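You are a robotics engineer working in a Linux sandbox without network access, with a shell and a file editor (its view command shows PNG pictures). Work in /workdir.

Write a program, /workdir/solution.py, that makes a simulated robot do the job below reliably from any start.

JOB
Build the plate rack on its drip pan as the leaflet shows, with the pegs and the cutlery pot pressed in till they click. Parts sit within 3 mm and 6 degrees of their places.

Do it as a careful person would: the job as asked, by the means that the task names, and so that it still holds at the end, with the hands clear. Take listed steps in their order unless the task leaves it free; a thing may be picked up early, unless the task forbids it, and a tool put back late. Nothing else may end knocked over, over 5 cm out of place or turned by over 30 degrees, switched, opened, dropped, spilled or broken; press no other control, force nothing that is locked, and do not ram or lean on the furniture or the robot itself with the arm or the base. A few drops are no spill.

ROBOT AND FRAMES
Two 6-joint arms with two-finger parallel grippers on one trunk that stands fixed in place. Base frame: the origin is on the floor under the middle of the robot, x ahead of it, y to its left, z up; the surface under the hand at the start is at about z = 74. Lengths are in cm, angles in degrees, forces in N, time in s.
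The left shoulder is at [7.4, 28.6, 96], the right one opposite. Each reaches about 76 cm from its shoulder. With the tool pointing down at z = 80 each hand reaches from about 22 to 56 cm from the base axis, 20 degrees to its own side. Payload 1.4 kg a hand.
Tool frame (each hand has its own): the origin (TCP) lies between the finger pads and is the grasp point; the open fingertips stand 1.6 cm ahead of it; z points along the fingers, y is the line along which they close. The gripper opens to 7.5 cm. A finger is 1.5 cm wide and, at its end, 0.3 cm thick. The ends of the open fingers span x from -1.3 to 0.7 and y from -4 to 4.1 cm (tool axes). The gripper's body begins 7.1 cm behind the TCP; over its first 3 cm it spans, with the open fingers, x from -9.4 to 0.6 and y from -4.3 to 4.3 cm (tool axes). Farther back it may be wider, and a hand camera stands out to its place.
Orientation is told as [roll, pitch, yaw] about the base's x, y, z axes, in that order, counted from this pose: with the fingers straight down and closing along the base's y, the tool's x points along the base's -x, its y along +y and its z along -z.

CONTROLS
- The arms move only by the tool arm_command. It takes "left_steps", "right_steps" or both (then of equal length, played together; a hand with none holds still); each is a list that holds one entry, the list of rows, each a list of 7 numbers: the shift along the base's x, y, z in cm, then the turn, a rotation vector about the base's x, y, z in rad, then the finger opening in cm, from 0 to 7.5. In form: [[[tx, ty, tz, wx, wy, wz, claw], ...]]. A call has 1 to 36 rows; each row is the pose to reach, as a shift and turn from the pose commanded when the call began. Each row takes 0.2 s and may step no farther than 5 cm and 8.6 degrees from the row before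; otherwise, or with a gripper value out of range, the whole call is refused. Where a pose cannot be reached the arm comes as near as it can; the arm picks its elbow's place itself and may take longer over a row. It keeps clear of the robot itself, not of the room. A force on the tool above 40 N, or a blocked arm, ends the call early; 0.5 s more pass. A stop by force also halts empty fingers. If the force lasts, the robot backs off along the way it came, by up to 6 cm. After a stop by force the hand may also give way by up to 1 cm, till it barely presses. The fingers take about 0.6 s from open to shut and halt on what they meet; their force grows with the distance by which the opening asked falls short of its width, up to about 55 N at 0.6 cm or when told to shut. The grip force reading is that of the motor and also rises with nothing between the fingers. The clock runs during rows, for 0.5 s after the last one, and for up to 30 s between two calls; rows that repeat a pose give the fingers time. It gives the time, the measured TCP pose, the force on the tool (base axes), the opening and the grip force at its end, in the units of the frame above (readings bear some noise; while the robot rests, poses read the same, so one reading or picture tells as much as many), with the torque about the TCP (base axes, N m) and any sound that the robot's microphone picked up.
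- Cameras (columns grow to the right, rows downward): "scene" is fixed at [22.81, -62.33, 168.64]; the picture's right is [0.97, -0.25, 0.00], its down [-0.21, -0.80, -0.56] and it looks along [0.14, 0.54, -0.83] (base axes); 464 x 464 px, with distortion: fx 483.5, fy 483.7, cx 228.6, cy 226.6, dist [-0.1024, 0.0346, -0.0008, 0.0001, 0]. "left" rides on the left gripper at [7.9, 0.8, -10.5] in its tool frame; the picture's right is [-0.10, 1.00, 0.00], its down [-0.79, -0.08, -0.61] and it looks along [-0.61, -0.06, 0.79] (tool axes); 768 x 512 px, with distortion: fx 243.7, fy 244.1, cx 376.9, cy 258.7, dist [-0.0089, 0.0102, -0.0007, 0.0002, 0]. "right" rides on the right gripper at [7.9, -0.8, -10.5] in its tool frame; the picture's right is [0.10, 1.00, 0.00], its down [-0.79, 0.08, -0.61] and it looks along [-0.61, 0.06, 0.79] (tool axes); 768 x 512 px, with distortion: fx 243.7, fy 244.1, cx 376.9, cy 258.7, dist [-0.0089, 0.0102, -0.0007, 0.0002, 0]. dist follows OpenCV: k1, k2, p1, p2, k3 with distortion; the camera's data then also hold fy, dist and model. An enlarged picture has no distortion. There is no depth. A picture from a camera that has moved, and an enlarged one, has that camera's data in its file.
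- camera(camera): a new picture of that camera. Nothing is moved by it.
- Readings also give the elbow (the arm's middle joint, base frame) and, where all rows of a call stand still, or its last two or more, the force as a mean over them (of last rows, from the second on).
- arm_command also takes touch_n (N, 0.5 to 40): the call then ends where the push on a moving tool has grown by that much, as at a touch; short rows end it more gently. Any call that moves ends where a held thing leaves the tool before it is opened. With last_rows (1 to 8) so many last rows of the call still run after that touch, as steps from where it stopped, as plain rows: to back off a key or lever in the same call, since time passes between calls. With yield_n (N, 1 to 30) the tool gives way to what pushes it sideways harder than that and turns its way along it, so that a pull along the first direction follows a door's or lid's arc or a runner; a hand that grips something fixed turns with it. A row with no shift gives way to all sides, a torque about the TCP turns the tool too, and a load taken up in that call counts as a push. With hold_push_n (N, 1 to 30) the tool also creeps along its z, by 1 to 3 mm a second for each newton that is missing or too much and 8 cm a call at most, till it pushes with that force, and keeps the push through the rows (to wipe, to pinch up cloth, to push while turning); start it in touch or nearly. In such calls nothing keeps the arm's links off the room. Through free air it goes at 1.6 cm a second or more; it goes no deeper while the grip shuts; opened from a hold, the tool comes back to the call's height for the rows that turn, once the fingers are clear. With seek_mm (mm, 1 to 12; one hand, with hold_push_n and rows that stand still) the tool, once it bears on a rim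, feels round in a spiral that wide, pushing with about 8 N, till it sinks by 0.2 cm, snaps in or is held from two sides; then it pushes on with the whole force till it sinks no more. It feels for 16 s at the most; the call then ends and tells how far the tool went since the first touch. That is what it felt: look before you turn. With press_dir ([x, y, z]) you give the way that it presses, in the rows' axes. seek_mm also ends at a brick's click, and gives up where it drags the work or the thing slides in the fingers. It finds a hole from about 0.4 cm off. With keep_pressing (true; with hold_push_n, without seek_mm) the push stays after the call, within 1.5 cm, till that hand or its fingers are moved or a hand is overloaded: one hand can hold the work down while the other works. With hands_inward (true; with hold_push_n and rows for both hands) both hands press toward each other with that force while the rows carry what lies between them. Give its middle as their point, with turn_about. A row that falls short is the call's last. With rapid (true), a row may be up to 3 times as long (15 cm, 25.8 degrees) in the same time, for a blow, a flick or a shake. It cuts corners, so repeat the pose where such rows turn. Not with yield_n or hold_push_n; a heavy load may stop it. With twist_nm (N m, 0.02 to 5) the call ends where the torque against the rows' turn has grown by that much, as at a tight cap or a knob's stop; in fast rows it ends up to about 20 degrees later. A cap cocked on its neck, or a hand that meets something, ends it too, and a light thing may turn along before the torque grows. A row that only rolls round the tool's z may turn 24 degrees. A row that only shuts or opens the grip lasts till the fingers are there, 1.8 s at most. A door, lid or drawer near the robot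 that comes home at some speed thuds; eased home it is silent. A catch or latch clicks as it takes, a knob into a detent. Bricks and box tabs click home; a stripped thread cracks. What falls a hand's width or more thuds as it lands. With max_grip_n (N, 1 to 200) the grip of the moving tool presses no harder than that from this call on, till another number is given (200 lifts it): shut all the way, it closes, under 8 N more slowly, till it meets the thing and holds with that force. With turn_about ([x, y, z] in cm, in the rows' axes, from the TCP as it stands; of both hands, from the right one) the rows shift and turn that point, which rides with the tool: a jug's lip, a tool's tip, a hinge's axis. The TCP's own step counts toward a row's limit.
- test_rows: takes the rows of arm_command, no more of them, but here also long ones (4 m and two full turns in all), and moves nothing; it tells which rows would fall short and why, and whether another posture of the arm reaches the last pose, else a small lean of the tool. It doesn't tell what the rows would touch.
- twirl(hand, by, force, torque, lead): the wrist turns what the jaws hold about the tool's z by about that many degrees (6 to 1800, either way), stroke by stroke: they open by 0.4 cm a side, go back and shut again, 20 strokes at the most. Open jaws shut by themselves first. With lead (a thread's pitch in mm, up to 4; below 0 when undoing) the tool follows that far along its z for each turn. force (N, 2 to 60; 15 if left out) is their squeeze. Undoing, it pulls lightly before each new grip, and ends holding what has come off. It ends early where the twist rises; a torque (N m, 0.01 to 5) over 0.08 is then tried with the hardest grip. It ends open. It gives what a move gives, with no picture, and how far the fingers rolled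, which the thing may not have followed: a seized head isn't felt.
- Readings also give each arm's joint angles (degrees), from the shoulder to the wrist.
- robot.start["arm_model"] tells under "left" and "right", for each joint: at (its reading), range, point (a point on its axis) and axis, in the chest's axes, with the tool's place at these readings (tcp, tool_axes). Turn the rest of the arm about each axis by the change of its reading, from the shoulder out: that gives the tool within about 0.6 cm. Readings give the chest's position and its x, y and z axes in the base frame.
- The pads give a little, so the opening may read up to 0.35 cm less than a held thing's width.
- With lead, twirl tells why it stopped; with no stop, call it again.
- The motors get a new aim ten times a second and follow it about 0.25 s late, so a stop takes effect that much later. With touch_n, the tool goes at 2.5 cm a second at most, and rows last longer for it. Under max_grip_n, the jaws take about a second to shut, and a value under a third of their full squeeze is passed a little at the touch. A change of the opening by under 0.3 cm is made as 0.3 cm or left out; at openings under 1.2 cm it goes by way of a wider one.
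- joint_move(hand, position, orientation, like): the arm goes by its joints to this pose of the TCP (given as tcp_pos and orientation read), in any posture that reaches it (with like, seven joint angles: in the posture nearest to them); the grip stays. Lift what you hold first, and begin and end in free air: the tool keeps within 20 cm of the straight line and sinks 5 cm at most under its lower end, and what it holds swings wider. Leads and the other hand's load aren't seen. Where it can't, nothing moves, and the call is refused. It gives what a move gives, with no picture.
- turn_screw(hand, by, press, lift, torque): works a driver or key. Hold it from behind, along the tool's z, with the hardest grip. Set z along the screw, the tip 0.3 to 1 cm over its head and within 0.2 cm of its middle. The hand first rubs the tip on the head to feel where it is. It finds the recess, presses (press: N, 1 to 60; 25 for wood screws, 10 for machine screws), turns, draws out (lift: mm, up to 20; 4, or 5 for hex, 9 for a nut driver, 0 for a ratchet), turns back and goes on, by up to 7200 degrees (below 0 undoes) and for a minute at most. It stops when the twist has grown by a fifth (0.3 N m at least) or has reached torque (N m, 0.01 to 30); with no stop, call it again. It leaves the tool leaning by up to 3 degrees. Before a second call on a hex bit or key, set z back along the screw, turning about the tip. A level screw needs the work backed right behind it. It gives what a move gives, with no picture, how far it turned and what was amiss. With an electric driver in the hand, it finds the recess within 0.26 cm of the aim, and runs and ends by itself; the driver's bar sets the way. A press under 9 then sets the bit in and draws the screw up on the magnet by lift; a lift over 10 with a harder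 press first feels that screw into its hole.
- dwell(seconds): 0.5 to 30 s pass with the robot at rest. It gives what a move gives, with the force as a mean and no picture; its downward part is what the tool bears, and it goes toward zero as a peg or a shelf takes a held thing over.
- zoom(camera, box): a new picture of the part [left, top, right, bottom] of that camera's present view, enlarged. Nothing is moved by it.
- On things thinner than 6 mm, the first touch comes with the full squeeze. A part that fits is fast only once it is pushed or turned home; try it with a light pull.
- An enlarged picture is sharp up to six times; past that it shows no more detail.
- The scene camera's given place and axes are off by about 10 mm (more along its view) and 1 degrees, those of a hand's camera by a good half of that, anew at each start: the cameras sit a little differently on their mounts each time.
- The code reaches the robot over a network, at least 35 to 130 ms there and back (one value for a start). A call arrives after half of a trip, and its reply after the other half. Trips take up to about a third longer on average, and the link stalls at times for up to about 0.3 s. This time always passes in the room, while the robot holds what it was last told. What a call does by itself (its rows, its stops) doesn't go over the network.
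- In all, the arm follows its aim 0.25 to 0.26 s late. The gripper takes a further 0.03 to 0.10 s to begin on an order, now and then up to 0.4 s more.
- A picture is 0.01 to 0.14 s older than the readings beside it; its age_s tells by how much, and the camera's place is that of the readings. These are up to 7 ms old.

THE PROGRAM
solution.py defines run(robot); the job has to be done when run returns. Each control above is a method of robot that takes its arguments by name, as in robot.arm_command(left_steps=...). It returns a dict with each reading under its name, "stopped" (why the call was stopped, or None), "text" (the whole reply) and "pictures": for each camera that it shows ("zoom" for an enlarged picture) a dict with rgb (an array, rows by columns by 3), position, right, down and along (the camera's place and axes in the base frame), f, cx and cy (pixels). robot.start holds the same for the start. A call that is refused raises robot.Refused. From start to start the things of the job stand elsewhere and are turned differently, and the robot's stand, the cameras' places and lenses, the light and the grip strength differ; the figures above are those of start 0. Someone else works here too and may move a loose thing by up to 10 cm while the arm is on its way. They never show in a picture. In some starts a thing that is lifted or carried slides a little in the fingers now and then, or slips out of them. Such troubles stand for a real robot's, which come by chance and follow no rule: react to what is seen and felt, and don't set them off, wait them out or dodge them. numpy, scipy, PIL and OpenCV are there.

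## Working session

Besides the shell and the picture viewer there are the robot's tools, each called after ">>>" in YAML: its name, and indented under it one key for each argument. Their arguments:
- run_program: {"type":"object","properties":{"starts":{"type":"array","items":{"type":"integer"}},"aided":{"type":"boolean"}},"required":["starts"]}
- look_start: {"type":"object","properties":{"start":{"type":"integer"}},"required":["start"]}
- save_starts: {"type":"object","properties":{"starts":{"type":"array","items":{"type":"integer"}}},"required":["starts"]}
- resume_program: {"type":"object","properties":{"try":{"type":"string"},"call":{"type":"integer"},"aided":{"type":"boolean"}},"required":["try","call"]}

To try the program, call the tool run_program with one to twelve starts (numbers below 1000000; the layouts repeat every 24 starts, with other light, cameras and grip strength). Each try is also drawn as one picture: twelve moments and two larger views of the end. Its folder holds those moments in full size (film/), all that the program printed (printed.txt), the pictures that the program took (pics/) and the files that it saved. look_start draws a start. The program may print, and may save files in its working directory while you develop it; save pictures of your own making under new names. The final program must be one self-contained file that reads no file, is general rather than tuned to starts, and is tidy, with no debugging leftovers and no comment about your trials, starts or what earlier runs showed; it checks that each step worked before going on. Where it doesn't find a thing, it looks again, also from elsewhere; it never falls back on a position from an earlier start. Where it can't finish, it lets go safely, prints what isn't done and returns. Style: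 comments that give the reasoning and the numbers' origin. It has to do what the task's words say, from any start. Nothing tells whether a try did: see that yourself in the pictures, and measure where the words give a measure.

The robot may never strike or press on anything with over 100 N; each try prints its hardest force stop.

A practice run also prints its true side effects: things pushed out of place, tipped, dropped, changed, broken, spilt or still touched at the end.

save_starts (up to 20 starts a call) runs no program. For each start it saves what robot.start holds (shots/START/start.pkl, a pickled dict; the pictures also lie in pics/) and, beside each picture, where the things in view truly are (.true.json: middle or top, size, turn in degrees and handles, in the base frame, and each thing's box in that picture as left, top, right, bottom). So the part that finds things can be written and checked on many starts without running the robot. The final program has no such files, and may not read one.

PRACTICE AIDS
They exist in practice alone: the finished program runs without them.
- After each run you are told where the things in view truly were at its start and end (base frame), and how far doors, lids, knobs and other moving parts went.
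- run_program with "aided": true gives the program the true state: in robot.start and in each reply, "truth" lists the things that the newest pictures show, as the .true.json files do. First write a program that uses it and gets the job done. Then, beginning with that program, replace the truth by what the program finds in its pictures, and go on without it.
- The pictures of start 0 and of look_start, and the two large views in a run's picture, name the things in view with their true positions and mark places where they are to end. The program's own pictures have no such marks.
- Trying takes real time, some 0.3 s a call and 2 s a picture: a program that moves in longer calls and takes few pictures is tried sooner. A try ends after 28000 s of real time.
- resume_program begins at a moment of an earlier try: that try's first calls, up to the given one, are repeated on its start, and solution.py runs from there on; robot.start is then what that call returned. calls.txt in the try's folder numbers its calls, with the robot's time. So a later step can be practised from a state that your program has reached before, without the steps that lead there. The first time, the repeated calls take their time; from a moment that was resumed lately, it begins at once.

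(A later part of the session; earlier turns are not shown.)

```bash
cd /workdir && wc -l src/*.py dev/*.py && cat src/a_geom.py src/b_kin.py src/c_shapes.py
```

```text
  103 src/a_geom.py
   87 src/b_kin.py
  156 src/c_shapes.py
  167 src/d_view.py
  147 src/e_world.py
  152 src/f_arm.py
   97 src/g_plan.py
   55 src/h_grasp.py
  106 src/j_job.py
   13 dev/calls.py
   20 dev/dbg.py
   59 dev/exp_build1.py
   34 dev/harness.py
    6 dev/lib.py
   18 dev/mont.py
 1220 total
import itertools
import math

import cv2
import numpy as np
from scipy import ndimage
from scipy.linalg import block_diag
from scipy.sparse.csgraph import dijkstra
from scipy.spatial.transform import Rotation

# ---------------------------------------------------------------------------------------------
# Poses are 4 x 4 matrices (cm). A step is a shift and a rotation vector (rad), six numbers.
# ---------------------------------------------------------------------------------------------

UP = np.array([0.0, 0.0, 1.0])
FINGERS_DOWN = np.diag([-1.0, 1.0, -1.0])  # the tool's axes at orientation [0, 0, 0]


def pose(position=(0, 0, 0), rotation=None):
    out = np.eye(4)
    out[:3, 3] = position
    if rotation is not None:
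        out[:3, :3] = rotation
    return out


def turn(vector):
    return cv2.Rodrigues(np.array(vector, float))[0]


def yawed(degrees):
    return turn([0, 0, math.radians(degrees)])


def yaw_of(vector):
    return math.degrees(math.atan2(vector[1], vector[0]))


def wrap(degrees, period=360):
    return (degrees + period / 2) % period - period / 2


def norm(vector):
    return np.linalg.norm(vector, axis=-1)


def unit(vector):
    return vector / (norm(vector)[..., None] + 1e-12)


def angle_between(a, b):
    return math.degrees(math.atan2(norm(np.cross(a, b)), np.dot(a, b)))


def inv(frame):
    return pose(-frame[:3, :3].T @ frame[:3, 3], frame[:3, :3].T)


def apply(frame, points):
    return np.asarray(points, float) @ frame[:3, :3].T + frame[:3, 3]


def raised(frame, height):
    return pose(height * UP) @ frame


def nudged(frame, step):
    """The frame shifted and turned about its own origin, in its parent's axes."""
    return pose(frame[:3, 3] + step[:3], turn(step[3:]) @ frame[:3, :3])


def gap(frame, start):
    """The step that nudged() needs to get from start to frame."""
    return np.r_[frame[:3, 3] - start[:3, 3], Rotation.from_matrix(frame[:3, :3] @ start[:3, :3].T).as_rotvec()]


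def aligned(frame, axis, direction):
    """The frame turned the shortest way till its axis number `axis` has this direction."""
    pivot = unit(np.cross(frame[:3, axis], direction))
    return nudged(frame, np.r_[0, 0, 0, pivot * math.radians(angle_between(frame[:3, axis], direction))])


def carried(lever):
    """The matrix that takes a small step of a rigid body at one point to the point `lever` away."""
    out = np.eye(6)
    out[:3, 3:] = np.cross(np.eye(3), lever).T
    return out


def in_axes(frame):
    """The matrix that takes a step from the frame's axes to its parent's."""
    return block_diag(frame[:3, :3], frame[:3, :3])


def spread(shift, degrees):
    """Covariance of a step from its standard deviations, one for all axes or one for each."""
    return np.diag(np.r_[np.broadcast_to(shift, 3), np.radians(np.broadcast_to(degrees, 3))] ** 2)


def tool_pose(position, heading, lean):
    """Fingers closing level, the camera looking toward `heading`, and the fingers swung from
    straight down toward that heading by `lean` (degrees)."""
    return pose(position, yawed(heading) @ turn([0, -math.radians(lean), 0]) @ FINGERS_DOWN)


# ---------------------------------------------------------------------------------------------
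# Arm kinematics
# ---------------------------------------------------------------------------------------------

class Linkage:
    """One arm in closed form, sized from robot.start["arm_model"]. Its methods also take stacks.

    Joint vectors (rad) are alike for both arms: azimuth, shoulder, elbow, wrist pitch, wrist
    swing and roll, the last two being zero with the camera on the robot's side of the hand."""

    def __init__(self, model, chest):
        point = np.array(model["point"]) + chest
        axis = np.array(model["axis"])
        tcp, tool_z = np.array(model["tcp"]) + chest, -axis[6] * np.sign(axis[6][2])
        self.base = np.r_[point[0][:2], point[1][2]]
        self.offset = norm(point[1] - self.base)
        self.upper, self.fore = norm(point[3] - point[1]), norm(point[4] - point[3])
        wrist = point[5] + axis[5] * ((point[4] - point[5]) @ axis[5])
        self.neck = norm(wrist - point[4])
        self.length = (tcp - wrist) @ tool_z
        self.crank = norm(tcp - wrist - self.length * tool_z)
        self.kink = math.radians(model["at"][3] - angle_between(point[3] - point[1], point[4] - point[3]))
        self.limits = np.radians(np.delete(model["range"], 2, axis=0))
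        self.limits[0] = np.sort(self.limits[0] * axis[0][2])
        self.limits[2, 0] = max(self.limits[2, 0], self.kink + 0.15)  # a straight elbow is no use
        self.limits[4] -= math.pi / 2

    def chain(self, q):
        """The tool's pose, and a point on and the direction of each joint's axis."""
        q = np.moveaxis(q, -1, 0)[..., None]
        out = np.cos(q[0]) * [1, 0, 0] + np.sin(q[0]) * [0, 1, 0]
        side = np.cos(q[0]) * [0, 1, 0] - np.sin(q[0]) * [1, 0, 0]

        def along(angle):
            return out * np.sin(angle) + UP * np.cos(angle)

        shoulder = self.base + self.offset * out
        elbow = shoulder + self.upper * along(q[1])
        pitch = elbow + self.fore * along(q[1] + q[2] - self.kink)
        neck, hinge = along(q[1] + q[2] + q[3]), along(q[1] + q[2] + q[3] - math.pi / 2)
        wrist = pitch + self.neck * neck
        z = neck * np.cos(q[4]) + side * np.sin(q[4])
        unrolled = side * np.cos(q[4]) - neck * np.sin(q[4])
        x = -hinge * np.cos(q[5]) + unrolled * np.sin(q[5])
        y = unrolled * np.cos(q[5]) + hinge * np.sin(q[5])
        tool = np.tile(np.eye(4), z.shape[:-1] + (1, 1))
        tool[..., :3, :] = np.stack([x, y, z, wrist + self.length * z + self.crank * x], -1)
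        return (tool, np.stack([self.base + 0 * z, shoulder, elbow, pitch, wrist, wrist], -2),
                np.stack([UP + 0 * z, side, side, side, hinge, z], -2))

    def joints(self, tool):
        """The joint vector with the elbow up that gives this pose; the elbow is straight if none does."""
        x, y, z, tcp = np.moveaxis(tool[..., :3, :], -1, 0)
        wrist = tcp - self.length * z - self.crank * x - self.base
        out = unit(wrist * [1, 1, 0])
        neck = np.arctan2((z * out).sum(-1), z[..., 2]) % math.tau
        swing = np.arcsin(np.clip(out[..., 0] * z[..., 1] - out[..., 1] * z[..., 0], -1, 1))
        far = norm(wrist[..., :2]) - self.offset - self.neck * np.sin(neck)
        high = wrist[..., 2] - self.neck * np.cos(neck)
        bend = np.arccos(np.clip((far ** 2 + high ** 2 - self.upper ** 2 - self.fore ** 2)
                                 / (2 * self.upper * self.fore), -1, 1))
        shoulder = np.arctan2(far, high) - np.arctan2(self.fore * np.sin(bend), self.upper + self.fore * np.cos(bend))
        hinge = UP * np.sin(neck)[..., None] - out * np.cos(neck)[..., None]
        roll = np.arctan2((y * hinge).sum(-1), -(x * hinge).sum(-1))
        elbow = bend + self.kink
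        return np.stack([np.arctan2(out[..., 1], out[..., 0]), shoulder, elbow, neck - shoulder - elbow, swing, roll], -1)

    def slack(self, q):
        """Degrees to the nearest joint limit."""
        return np.degrees(np.minimum(q - self.limits[:, 0], self.limits[:, 1] - q).min(-1))

    def jacobian(self, q):
        """The tool's step for a turn of each joint."""
        tool, points, axes = self.chain(q)
        return np.c_[np.cross(axes, tool[:3, 3] - points), axes].T

    def weight_torques(self, q):
        """N m on each joint, from rough masses (kg): only their run over the postures matters."""
        tool, points, axes = self.chain(q)
        roll_axis = points[..., 5, :] + 5.5 * tool[..., :3, 2]
        loads = [(1.0, points[..., 1:3, :].mean(-2), 1), (0.5, points[..., 2, :], 1),
                 (0.7, points[..., 2:4, :].mean(-2), 2), (0.35, points[..., 3, :], 2), (0.5, points[..., 4, :], 3),
                 (0.95, roll_axis + 0.6 * tool[..., :3, 0], 5)]
        return sum((np.cross(at[..., None, :] - points, -0.0981 * mass * UP) * axes).sum(-1) * (np.arange(6) <= last)
                   for mass, at, last in loads)


# ---------------------------------------------------------------------------------------------
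# The kit. Sizes (cm) are measured on enlarged hand-camera pictures. A part's frame has z up as
# the part sits in the rack, x along its length, and its origin in the face that it rests on.
# ---------------------------------------------------------------------------------------------

TABLE_Z = 74.0
BOARD = np.array([25.9, 31.9, 0.8])      # the two boards that the kit is laid out on
PAN_HALF, PAN_RIM, PAN_FLOOR, PAN_CORNER = np.array([15.83, 11.13]), 1.37, 0.3, 1.6
FOOT = np.array([18.9, 2.32, 2.1])
PIN_X, PIN_RADIUS, PIN_HEIGHT = (-6.8, 0.0, 6.8), 0.43, 1.6
RAIL = np.array([28.0, 2.8, 1.78])
PIN_HOLE_X, PEG_HOLE_X, HOLE_RADIUS, POT_HOLE_RADIUS = 12.0, (-7.5, -2.5, 2.5, 7.5), 0.47, 0.83
PEG_RADIUS, CAP_RADIUS, CAP_HEIGHT, TENON_RADIUS, TENON = 0.65, 0.85, 1.1, 0.43, 1.3
PEG_HEIGHT = {"long peg": 10.4, "short peg": 6.3}
POT_RADIUS, POT_HEIGHT, STUB_RADIUS, STUB = 2.95, 9.0, 0.8, 1.4
COLLAR_RADIUS, COLLAR_TOP = 0.95, 2.2
RING_AT, RING_RADIUS, RING_TOP = (0.0, -10.0), 2.3, 2.2
STAND_SLOTS = ([("long peg", (x, y)) for y in (12.5, 6.25) for x in (-9, -3, 3, 9)]
               + [("short peg", (x, 0)) for x in (-9, -3, 3)])


def stroke(points, outward, shade=0, mark=0, spacing=0.4):
    """Outline rows along a run of points: point, tangent, outward direction, shade and mark.

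    shade is +1 where the inside is darker, -1 where it is lighter and 0 where that is open.
    mark is 1 on the features that tell a part from its neighbours and from shadows."""
    points = np.asarray(points, float)
    run = np.r_[0, np.cumsum(norm(np.diff(points, axis=0)))]
    count = max(2, round(run[-1] / spacing))
    at = (np.arange(count) + 0.5) * run[-1] / count
    piece = np.searchsorted(run, at) - 1
    tangent = unit(np.diff(points, axis=0))[piece]
    outward = np.cross(tangent, UP) if outward is None else np.tile(outward, (count, 1))
    return np.c_[points[piece] + tangent * (at - run[piece])[:, None], tangent, outward, np.tile([shade, mark], (count, 1))]


def circle(x, y, z, radius, shade=0, mark=1):
    angle = np.linspace(0, math.tau, max(14, int(radius * 16)), endpoint=False)
    outward = np.c_[np.cos(angle), np.sin(angle), 0 * angle]
    return np.c_[[x, y, z] + radius * outward, np.cross(UP, outward), outward, np.tile([shade, mark], (len(angle), 1))]


class Shape:
    """Boxes (middle, size), upright rods (x, y, bottom, top, radius) and lines that show on them."""

    def __init__(self, boxes=(), rods=(), lines=(), plain=()):
        self.boxes, self.rods, self.lines, self.plain = list(boxes), list(rods), list(lines), list(plain)
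        solids = [(*middle, *np.divide(size, 2), 0) for middle, size in self.boxes + self.plain]
        solids += [(x, y, (low + high) / 2, r, r, (high - low) / 2, 1) for x, y, low, high, r in self.rods]
        solids = np.reshape(solids, (-1, 7))
        self.middles, self.halves, self.round = solids[:, :3], solids[:, 3:6], solids[:, 6] > 0

    def bearing(self, other, x, y, z):
        """This shape with another one, made of rods and lines, standing on it."""
        rods = [np.add(rod, (x, y, z, z, 0)) for rod in other.rods]
        lines = [rows + np.r_[x, y, z, np.zeros(8)] for rows in other.lines]
        return Shape(self.boxes, self.rods + rods, self.lines + lines, self.plain)

    def outline(self, eye):
        """The rows of all edges that face the eye."""
        rows = list(self.lines)
        for middle, half in zip(self.middles[:len(self.boxes)], self.halves):
            for axis, a, b in ((0, 1, 2), (1, 2, 0), (2, 0, 1)):
                for sa, sb in itertools.product((-1, 1), repeat=2):
                    if half[axis] > 0.5 and (sa * (eye - middle)[a] > half[a] or sb * (eye - middle)[b] > half[b]):
                        corner, run = np.zeros(3), np.zeros(3)
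                        corner[[a, b]], run[axis] = (sa, sb), half[axis] - 0.1
                        rows.append(stroke([middle + corner * half - run, middle + corner * half + run], corner))
        for x, y, low, high, radius in self.rods:
            toward = math.atan2(eye[1] - y, eye[0] - x)
            aside = math.acos(radius / max(radius, math.hypot(eye[0] - x, eye[1] - y)))
            for angle in (toward - aside, toward + aside):
                outward = np.array([math.cos(angle), math.sin(angle), 0])
                ends = [[x, y, low + 0.15], [x, y, high - 0.15]] + radius * outward
                rows.append(stroke(ends, outward, mark=high - low < 2, spacing=min(0.4, (high - low) / 6)))
        return np.vstack(rows)

    def hides(self, points, eye, shrink=0.06):
        """Which of the points lie behind one of the solids, shrunk a little, as seen from the eye."""
        start, ray, half = points[:, None] - self.middles, (eye - points)[:, None] + 1e-9, self.halves - shrink
        near, far = (-half - start) / ray, (half - start) / ray
        enter, leave = np.minimum(near, far).max(-1), np.maximum(near, far).min(-1)
        closest = -(start * ray)[..., :2].sum(-1) / (ray ** 2)[..., :2].sum(-1)
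        closest = np.clip(closest, np.maximum(enter, 0), leave)
        through = ~self.round | (norm((start + closest[..., None] * ray)[..., :2]) < half[:, 0])
        return ((enter < leave) & (leave > 0) & (enter < 1) & through).any(1)


def block(size):
    return (0, 0, size[2] / 2), size


def pan_shape():
    angle = np.linspace(0, math.tau, 32, endpoint=False) + math.pi / 32
    way = np.c_[np.cos(angle), np.sin(angle)]
    rim = np.c_[(PAN_HALF - PAN_CORNER) * np.sign(way) + PAN_CORNER * way, np.full(32, PAN_RIM)]
    walls = [block([*2 * PAN_HALF, PAN_FLOOR])]
    for sign in (-1, 1):
        walls.append(((sign * (PAN_HALF[0] - 0.3), 0, 0.65), (0.5, 2 * PAN_HALF[1] - 1, 1.3)))
        walls.append(((0, sign * (PAN_HALF[1] - 0.3), 0.65), (2 * PAN_HALF[0] - 1, 0.5, 1.3)))
    return Shape(lines=[stroke(np.r_[rim, rim[:1]], None, shade=-1, mark=1)], plain=walls)


def rail_shape(last_radius):
    holes = [(x, HOLE_RADIUS) for x in (-PIN_HOLE_X, PIN_HOLE_X) + PEG_HOLE_X[:3]] + [(PEG_HOLE_X[3], last_radius)]
    return Shape([block(RAIL)], lines=[circle(x, 0, RAIL[2], radius, shade=1) for x, radius in holes])


def peg_shape(height, cap):
    rods = [(0, 0, -TENON, 0, TENON_RADIUS), (0, 0, 0, height - cap, PEG_RADIUS)]
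    lines = [circle(0, 0, -TENON + 0.15, TENON_RADIUS), circle(0, 0, 0.05, PEG_RADIUS)]
    if cap:
        rods.append((0, 0, height - cap, height, CAP_RADIUS))
    return Shape(rods=rods, lines=lines + [circle(0, 0, height - 0.15, CAP_RADIUS if cap else PEG_RADIUS)])


def stand_shape(slots):
    """The peg board with its collars, the pot's ring, and pegs in the given slots."""
    shape = Shape([block(BOARD)],
                  [(x, y, BOARD[2], COLLAR_TOP, COLLAR_RADIUS) for _, (x, y) in STAND_SLOTS]
                  + [(*RING_AT, BOARD[2], RING_TOP, RING_RADIUS)],
                  [circle(x, y, BOARD[2], COLLAR_RADIUS, shade=1) for _, (x, y) in STAND_SLOTS]
                  + [circle(*RING_AT, RING_TOP, RING_RADIUS)])
    for kind, (x, y) in slots:
        shape = shape.bearing(SHAPES[kind], x, y, COLLAR_TOP)
    return shape


SHAPES = {
    "pan": pan_shape(),
    "board": Shape([block(BOARD)]),
    "foot": Shape([block(FOOT)], [(x, 0, FOOT[2], FOOT[2] + PIN_HEIGHT, PIN_RADIUS) for x in PIN_X],
                  [circle(x, 0, FOOT[2] + PIN_HEIGHT - 0.17, PIN_RADIUS) for x in PIN_X]),
    "plain rail": rail_shape(HOLE_RADIUS),
    "green rail": rail_shape(POT_HOLE_RADIUS),
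    "long peg": peg_shape(PEG_HEIGHT["long peg"], 0),
    "short peg": peg_shape(PEG_HEIGHT["short peg"], CAP_HEIGHT),
    "pot": Shape(rods=[(0, 0, -STUB, 0, STUB_RADIUS), (0, 0, 0.2, POT_HEIGHT, POT_RADIUS)],
                 lines=[circle(0, 0, -STUB + 0.15, STUB_RADIUS), circle(0, 0, 0.3, POT_RADIUS, mark=0),
                        circle(0, 0, 0, POT_RADIUS - 0.3, mark=0), circle(0, 0, POT_HEIGHT, POT_RADIUS, mark=0)]),
}
SHAPES["stand"] = stand_shape(STAND_SLOTS)

# A finger's silhouette as the hand camera sees it (tool axes, y from the finger's inner face):
# down the back edge, across the tip and up the outer front edge.
FINGER = np.array([(-3.1, 0, -2.1), (-0.64, 0, 1.21), (0.6, 0, 1.21), (0.6, 0.25, 1.21), (0.6, 0.47, 0),
                   (0.6, 0.75, -1.5), (0.6, 1.59, -3.5)])


def finger_outline(opening):
    sides = [(FINGER + [0, opening / 2, 0]) * [1, sign, 1] for sign in (-1, 1)]
    return np.vstack([stroke(side[part], np.multiply(outward, [1, sign, 1]), shade=1, mark=1, spacing=0.2)
                      for side, sign in zip(sides, (-1, 1))
                      for part, outward in ((slice(0, 3), (0, -1, 0)), (slice(2, 4), (0, 0, 1)), (slice(3, 7), (0, 1, 0)))])
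```

```bash
cd /workdir && cat src/d_view.py src/e_world.py
```

```text
# ---------------------------------------------------------------------------------------------
# Pictures, and fitting outlines to their edges
# ---------------------------------------------------------------------------------------------

EDGE_BINS = 8          # directions that edges are sorted into
EDGE_WORTH = 40        # the errors along an outline are alike, so it counts as this many points at most
DICE = np.random.default_rng(0)


def camera_pose(picture):
    axes = np.column_stack([picture["right"], picture["down"], picture["along"]])
    return pose(picture["position"], Rotation.from_matrix(axes).as_matrix())


class Fit:
    """How a part lies in a picture: the step from where it was expected, that step's covariance,
    and the shares of its whole outline and of its marks that met an edge."""

    def __init__(self, step, cov, support, marks, score):
        self.step, self.cov, self.support, self.marks, self.score = step, cov, support, marks, score


class View:
    """An enlarged (hence undistorted) picture and the pose `eye` of the camera that took it."""

    def __init__(self, picture, eye):
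        self.rgb, self.eye = np.ascontiguousarray(picture["rgb"], np.uint8), eye
        self.f, self.centre = float(picture["f"]), np.array([picture["cx"], picture["cy"]], float) - 0.33
        self.size = np.array(self.rgb.shape[1::-1])
        # Hue counts more than lightness, because shadows draw edges in lightness alone.
        lab = cv2.cvtColor(self.rgb.astype(np.float32) / 255, cv2.COLOR_RGB2Lab) * np.float32([1, 1.5, 1.5])
        self.lab = cv2.GaussianBlur(lab, (0, 0), 0.9)
        grain = max(0.1, float(np.median(norm(self.lab[::4, 2::4] - self.lab[::4, :-2:4]))) / 2)
        self.faint = 2.5 * grain + 0.3  # the contrast at which an edge counts half
        self.covered = np.zeros(self.rgb.shape[:2], np.uint8)
        self.maps = {}

    def pixels(self, local):
        """Where points given in the camera's frame show."""
        return self.centre + self.f * local[..., :2] / np.maximum(local[..., 2:], 0.1)

    def project(self, points):
        return self.pixels(apply(inv(self.eye), points))

    def on_level(self, pixels, z):
        """The points at height z that show at these pixels."""
        flat = (np.asarray(pixels, float) - self.centre) / self.f
        ray = np.concatenate([flat, np.ones_like(flat[..., :1])], -1) @ self.eye[:3, :3].T
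        return self.eye[:3, 3] + ray * ((z - self.eye[2, 3]) / np.minimum(ray[..., 2:], -1e-3))

    def cover_gripper(self, mount, opening, margin):
        """Mask the fingers and the palm; mount is the camera's pose in the tool's frame."""
        finger = np.r_[FINGER, [(0.6, 2.7, -6.3), (0.6, 0, -6.3), (-7, 0, -4.3)]] + [0, opening / 2, 0]
        palm = [(0.8, y, z) for y in (-5, 5) for z in (-5.3, -9)]
        self.covered[:] = 0
        for part in (finger, finger * [1, -1, 1], palm):
            corners = apply(inv(mount), part)
            corners = np.concatenate([corners + [dx, dy, 0] for dx in (-margin, margin) for dy in (-margin, margin)])
            cv2.fillConvexPoly(self.covered, cv2.convexHull(self.pixels(corners).astype(np.int32)), 1)

    def shows(self, pixels, margin=3):
        inside = ((pixels >= margin) & (pixels < self.size - 1 - margin)).all(-1)
        at = np.where(inside[..., None], pixels, 0).astype(int)
        return inside & (self.covered[at[..., 1], at[..., 0]] == 0)

    def sample(self, pixels, image):
        flat = pixels.reshape(len(pixels), -1, 2).astype(np.float32)
        values = cv2.remap(image, flat, None, cv2.INTER_LINEAR, borderMode=cv2.BORDER_REPLICATE)
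        return values.reshape(pixels.shape[:-1] + values.shape[2:])

    def lay_out(self, rows, frame):
        """For outline rows of a part at this pose: their pixels, outward normals, pixels per cm,
        and the pixels' shift with a step of the part."""
        seen = inv(self.eye) @ frame
        local = apply(seen, rows[:, :3])
        at, depth = self.pixels(local), np.maximum(local[:, 2:], 0.1)
        normal = unit(self.pixels(local + 0.01 * rows[:, 3:6] @ seen[:3, :3].T) - at)[:, ::-1] * [1, -1]
        outward = self.pixels(local + 0.01 * rows[:, 6:9] @ seen[:3, :3].T) - at
        normal *= np.where((normal * outward).sum(1) < 0, -1, 1)[:, None]
        shift = (self.eye[:3, :2].T - (local[:, :2] / depth)[..., None] * self.eye[:3, 2]) * (self.f / depth)[..., None]
        lever = rows[:, :3] @ frame[:3, :3].T
        return at, normal, self.f / depth[:, 0], np.concatenate([shift, np.cross(lever[:, None], shift)], -1)

    def edge_maps(self, reach):
        """At half size, for each direction: how good an edge there is within `reach` pixels."""
        if not self.maps:
            small = cv2.resize(self.lab, None, fx=0.5, fy=0.5, interpolation=cv2.INTER_AREA)
            gx, gy = cv2.Sobel(small, -1, 1, 0, scale=1 / 12), cv2.Sobel(small, -1, 0, 1, scale=1 / 12)
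            xx, xy, yy = (gx * gx).sum(2), (gx * gy).sum(2), (gy * gy).sum(2)
            angles = np.arange(EDGE_BINS) * math.pi / EDGE_BINS
            across = np.sqrt(np.abs([c * c * xx + 2 * c * s * xy + s * s * yy
                                     for c, s in zip(np.cos(angles).tolist(), np.sin(angles).tolist())]))
            contrast = np.maximum(0, across - 1.5 * np.roll(across, EDGE_BINS // 2, 0))
            self.maps[0] = contrast / (contrast + self.faint) * (self.covered[::2, ::2] == 0)
        if reach not in self.maps:
            disc = cv2.getStructuringElement(cv2.MORPH_ELLIPSE, (2 * (reach // 3) + 1,) * 2)
            self.maps[reach] = np.array([cv2.GaussianBlur(cv2.dilate(layer, disc), (0, 0), reach / 5)
                                         for layer in self.maps[0]])
        return self.maps[reach]

    def search(self, rows, frame, prior):
        """The step, drawn from the prior covariance, that lays the outline best on the edges.
        Many are tried on blurred edges, then the best are varied on ever sharper ones."""
        rows = rows[::len(rows) // 160 + 1]
        at, normal, _, shift = self.lay_out(rows, frame)
        stiffness, root = np.einsum("nij,nik->jk", shift, shift) / len(rows), np.linalg.cholesky(prior)
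        widths = np.sqrt(np.abs(np.linalg.eigvalsh(root.T @ stiffness @ root)))
        if widths.max() < 1.5:
            return np.zeros(6)
        bins = np.round(np.arctan2(normal[:, 1], normal[:, 0]) * EDGE_BINS / math.pi).astype(int) % EDGE_BINS
        reach = next((r for r in (2, 4, 8) if np.maximum(1, 3 * widths / r).prod() < 3000), 16)
        count = int(min(6000, 100 + 2 * np.maximum(1, 3 * widths / reach).prod()))
        steps, weights = 1.3 * DICE.standard_normal((count, 6)) @ root.T, 1 + rows[:, 10]
        steps[0] = 0
        while True:
            maps = self.edge_maps(reach)
            x, y = ((at[:, k] + steps @ shift[:, k].T + 0.5).clip(0, self.size[k] - 1).astype(int) // 2 for k in (0, 1))
            score = maps[bins, y, x] @ weights / weights.sum()
            score -= 0.002 * (np.linalg.solve(root, steps.T) ** 2).sum(0)
            best = steps[np.argsort(-score)[:30]]
            if reach == 1:
                return best[0]
            reach //= 2
            near = np.linalg.cholesky(np.linalg.inv(np.linalg.inv(prior) + stiffness / (0.7 * reach) ** 2))
            steps = np.r_[best, np.repeat(best, 30, 0) + DICE.standard_normal((900, 6)) @ near.T]

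    def edges_near(self, at, normal, shade, reach):
        """The offsets along the normals and the strengths (0 to 1) of the three best edges near each point."""
        offsets = np.arange(-reach - 2, reach + 3)
        across = at[:, None] + offsets[:, None] * normal[:, None]
        aside = np.array([-1.2, 0, 1.2])[:, None] * (normal[:, ::-1] * [1, -1])[:, None]
        profile = self.sample(across[:, :, None] + aside[:, None], self.lab).mean(2)
        slope = (profile[:, 2:] - profile[:, :-2]) / 2
        contrast = np.where(shade[:, None] == 0, norm(slope), np.maximum(1e-3, slope[..., 0] * shade[:, None]))
        before, middle, after = contrast[:, :-2], contrast[:, 1:-1], contrast[:, 2:]
        peak = middle / (middle + self.faint) * ((middle > before) & (middle >= after) & self.shows(across[:, 2:-2]))
        exact = offsets[2:-2] + 0.5 * (after - before) / np.maximum(2 * middle - before - after, 1e-6)
        best = np.argsort(-peak, axis=1)[:, :3]
        peak = np.take_along_axis(peak, best, 1)
        return np.take_along_axis(exact, best, 1) * (peak > 0), peak * (peak > 0.3)

    def fit(self, outline, frame, prior):
        """Fit a part that is expected at `frame`; outline(frame) gives its visible rows."""
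        rows = outline(frame)
        if len(rows) < 15:
            return None
        step, doubt = self.search(rows, frame, prior), np.linalg.inv(prior)
        for reach in (6, 3):
            rows = outline(nudged(frame, step))
            if len(rows) < 15:
                return None
            at, normal, scale, shift = self.lay_out(rows, nudged(frame, step))
            slope = np.einsum("ni,nij->nj", normal, shift)
            noise = np.hypot(0.5, 0.02 * scale)  # half a pixel, and 0.2 mm for the shapes' bevels
            offsets, strengths = self.edges_near(at, normal, rows[:, 9], round(reach * np.median(noise)) + 1)
            share, start = min(1.0, EDGE_WORTH / len(rows)), step
            for blur in np.geomspace(reach / 2, 1, 5):
                miss = (offsets - (slope @ (step - start))[:, None]) / (blur * noise[:, None])
                weight = strengths ** 2 * np.exp(-0.5 * miss ** 2)
                weight *= share / (weight.sum(1, keepdims=True) + 0.05)
                scaled = slope / (blur * noise[:, None])
                cov = np.linalg.inv(doubt + scaled.T @ (scaled * weight.sum(1)[:, None]))
                step = step + cov @ (scaled.T @ (weight * miss).sum(1) - doubt @ step)
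        met, marks = (strengths * np.exp(-0.5 * (miss / 1.5) ** 2)).max(1), rows[:, 10] > 0
        return Fit(step, cov, met.mean(), met[marks].mean() if marks.sum() > 8 else met.mean(), met @ (1 + marks))


# ---------------------------------------------------------------------------------------------
# What is known: one Kalman filter over both arms' errors and the poses of all things
# ---------------------------------------------------------------------------------------------

FIT_FLOOR = spread(0.02, 0.06)   # what no single fit can be surer than, the shapes being approximate
GATE = 30                        # chi-square of six numbers that chance passes once in 25,000 times
ENOUGH = 0.33                    # share of an outline that meets edges; wrong places give about 0.2


class Thing:
    """A part or a fixture. `frame` is in the base frame, or in the tool's while an arm holds it."""

    def __init__(self, kind, frame):
        self.kind, self.shape, self.frame = kind, SHAPES[kind], frame
        self.holder, self.slot, self.last_fit = None, None, None

    def amend(self, step):
        self.frame = nudged(self.frame, step)

    @property
    def pose(self):
        return self.holder.tool @ self.frame if self.holder else self.frame


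class World:
    def __init__(self):
        self.cov, self.members = np.zeros((0, 0)), []

    @property
    def things(self):
        return [member for member in self.members if isinstance(member, Thing)]

    def enter(self, member, cov):
        member.slot = np.arange(len(self.cov), len(self.cov) + len(cov))
        self.cov = block_diag(self.cov, cov)
        self.members.append(member)
        return member

    def forget(self, thing):
        self.members.remove(thing)
        self.cov = np.delete(np.delete(self.cov, thing.slot, 0), thing.slot, 1)
        for member in self.members:
            member.slot = member.slot - 6 * (member.slot > thing.slot[0])

    def wide(self, slot, matrix):
        """A matrix that acts on one member's numbers, widened to act on all."""
        out = np.zeros((len(matrix), len(self.cov)))
        out[:, slot] = matrix
        return out

    def remap(self, slot, matrix, added=0):
        """The errors in `slot` become matrix @ (all errors), plus new ones of covariance `added`."""
        rows = matrix @ self.cov
        self.cov[slot], self.cov[:, slot] = rows, rows.T
        self.cov[np.ix_(slot, slot)] = rows @ matrix.T + added

    def loosen(self, things, cov):
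        """The things may have moved together; cov is in the axes of the first and about its origin."""
        first = things[0].frame
        lever = sum(self.wide(thing.slot, (carried(thing.frame[:3, 3] - first[:3, 3]) @ in_axes(first)).T)
                    for thing in things)
        self.cov += lever.T @ cov @ lever

    def learn(self, matrix, prior, step, cov):
        """Take in that matrix @ errors, of covariance `prior` so far, is `step` with covariance `cov`."""
        gain = np.linalg.solve(prior, matrix @ self.cov).T
        self.cov -= gain @ (prior - cov) @ gain.T
        self.cov = (self.cov + self.cov.T) / 2
        change = gain @ step
        for member in self.members:
            member.amend(change[member.slot])

    def assume(self, thing, frame, cov, base=None):
        """Take in that the thing lies at `frame`, which may ride on a base, give or take cov in its axes."""
        matrix = self.wide(thing.slot, np.eye(6))
        if base:
            matrix -= self.wide(base.slot, carried(frame[:3, 3] - base.frame[:3, 3]))
        prior = matrix @ self.cov @ matrix.T + in_axes(frame) @ cov @ in_axes(frame).T
        self.learn(matrix, prior, gap(frame, thing.frame), 0)

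    def spawn(self, kind, base, local, cov):
        """A new thing that sits at `local` in the frame of a base, give or take cov."""
        thing = self.enter(Thing(kind, base.frame @ local), cov)
        self.remap(thing.slot, self.wide(base.slot, carried(thing.frame[:3, 3] - base.frame[:3, 3])), cov)
        return thing

    def hand_over(self, thing, arm):
        """From now on the thing rides with this arm's tool, or with none."""
        hand, at = arm or thing.holder, thing.pose
        ride = self.wide(hand.slot, carried(at[:3, 3] - hand.tool[:3, 3]) @ hand.tool_slopes())
        own = self.wide(thing.slot, np.eye(6))
        self.remap(thing.slot, in_axes(hand.tool).T @ (own - ride) if arm else in_axes(hand.tool) @ own + ride)
        thing.holder, thing.frame = arm, inv(hand.tool) @ at if arm else at

    def outline(self, view, shape, own=None):
        """A function from a pose of the shape to those of its rows that nothing known hides."""
        eye = view.eye[:3, 3]
        others = [(thing.shape, inv(thing.pose)) for thing in self.things if thing is not own]

        def visible(frame):
            rows = shape.outline(apply(inv(frame), eye))
            local = apply(inv(view.eye) @ frame, rows[:, :3])
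            rows = rows[view.shows(view.pixels(local)) & (local[:, 2] > 3) & (norm(local) < 65)]
            for solid, back in [(shape, inv(frame))] + others:
                rows = rows[~solid.hides(apply(back @ frame, rows[:, :3]), apply(back, eye))]
            return rows
        return visible

    def apparent(self, thing, arm, at):
        """How the errors make a thing at this pose seem to step in the arm's camera."""
        matrix = -self.wide(arm.slot, carried(at[:3, 3] - arm.eye[:3, 3]) @ arm.mount_slopes())
        if thing is None or thing.holder is arm:
            return matrix + (self.wide(thing.slot, in_axes(arm.tool)) if thing else 0)
        return (matrix + self.wide(thing.slot, np.eye(6))
                - self.wide(arm.slot, carried(at[:3, 3] - arm.tool[:3, 3]) @ arm.tool_slopes()))

    def see_fingers(self, arm, view):
        """The fingers tell how the camera sits on its mount."""
        rows, matrix = finger_outline(arm.width), self.apparent(None, arm, arm.tool)
        prior = matrix @ self.cov @ matrix.T + spread(0.05, 0.5)
        fit = view.fit(lambda frame: rows, arm.tool, prior)
        if fit.support > 0.6:
            self.learn(matrix, prior, fit.step, fit.cov)
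        return fit.support > 0.6

    def see(self, thing, arm, view, astray=None):
        """Fit a thing in the view and learn from it. `astray` is the covariance, in the thing's axes,
        of a move that it may have made unseen; that is only believed if it fits clearly better."""
        view.eye, at = arm.eye, thing.pose
        matrix, outline = self.apparent(thing, arm, at), self.outline(view, thing.shape, thing)
        prior = matrix @ self.cov @ matrix.T + FIT_FLOOR
        fit = view.fit(outline, at, prior)
        if fit and astray is not None:
            wider = prior + in_axes(at) @ astray @ in_axes(at).T
            other = view.fit(outline, at, wider)
            if other and other.score > 1.15 * fit.score and min(other.support, other.marks) > ENOUGH:
                self.loosen([thing], astray)
                fit, prior = other, wider
        thing.last_fit = fit
        if not fit or min(fit.support, fit.marks) < ENOUGH or fit.step @ np.linalg.solve(prior, fit.step) > GATE:
            return False
        # A long step is taken along slopes that only hold for short ones, so less is learnt from it.
        bent = spread(0.04 * norm(fit.step[:3]), 0.04 * math.degrees(norm(fit.step[3:])))
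        self.learn(matrix, prior + bent, fit.step, fit.cov + 2 * bent)
        return True
```

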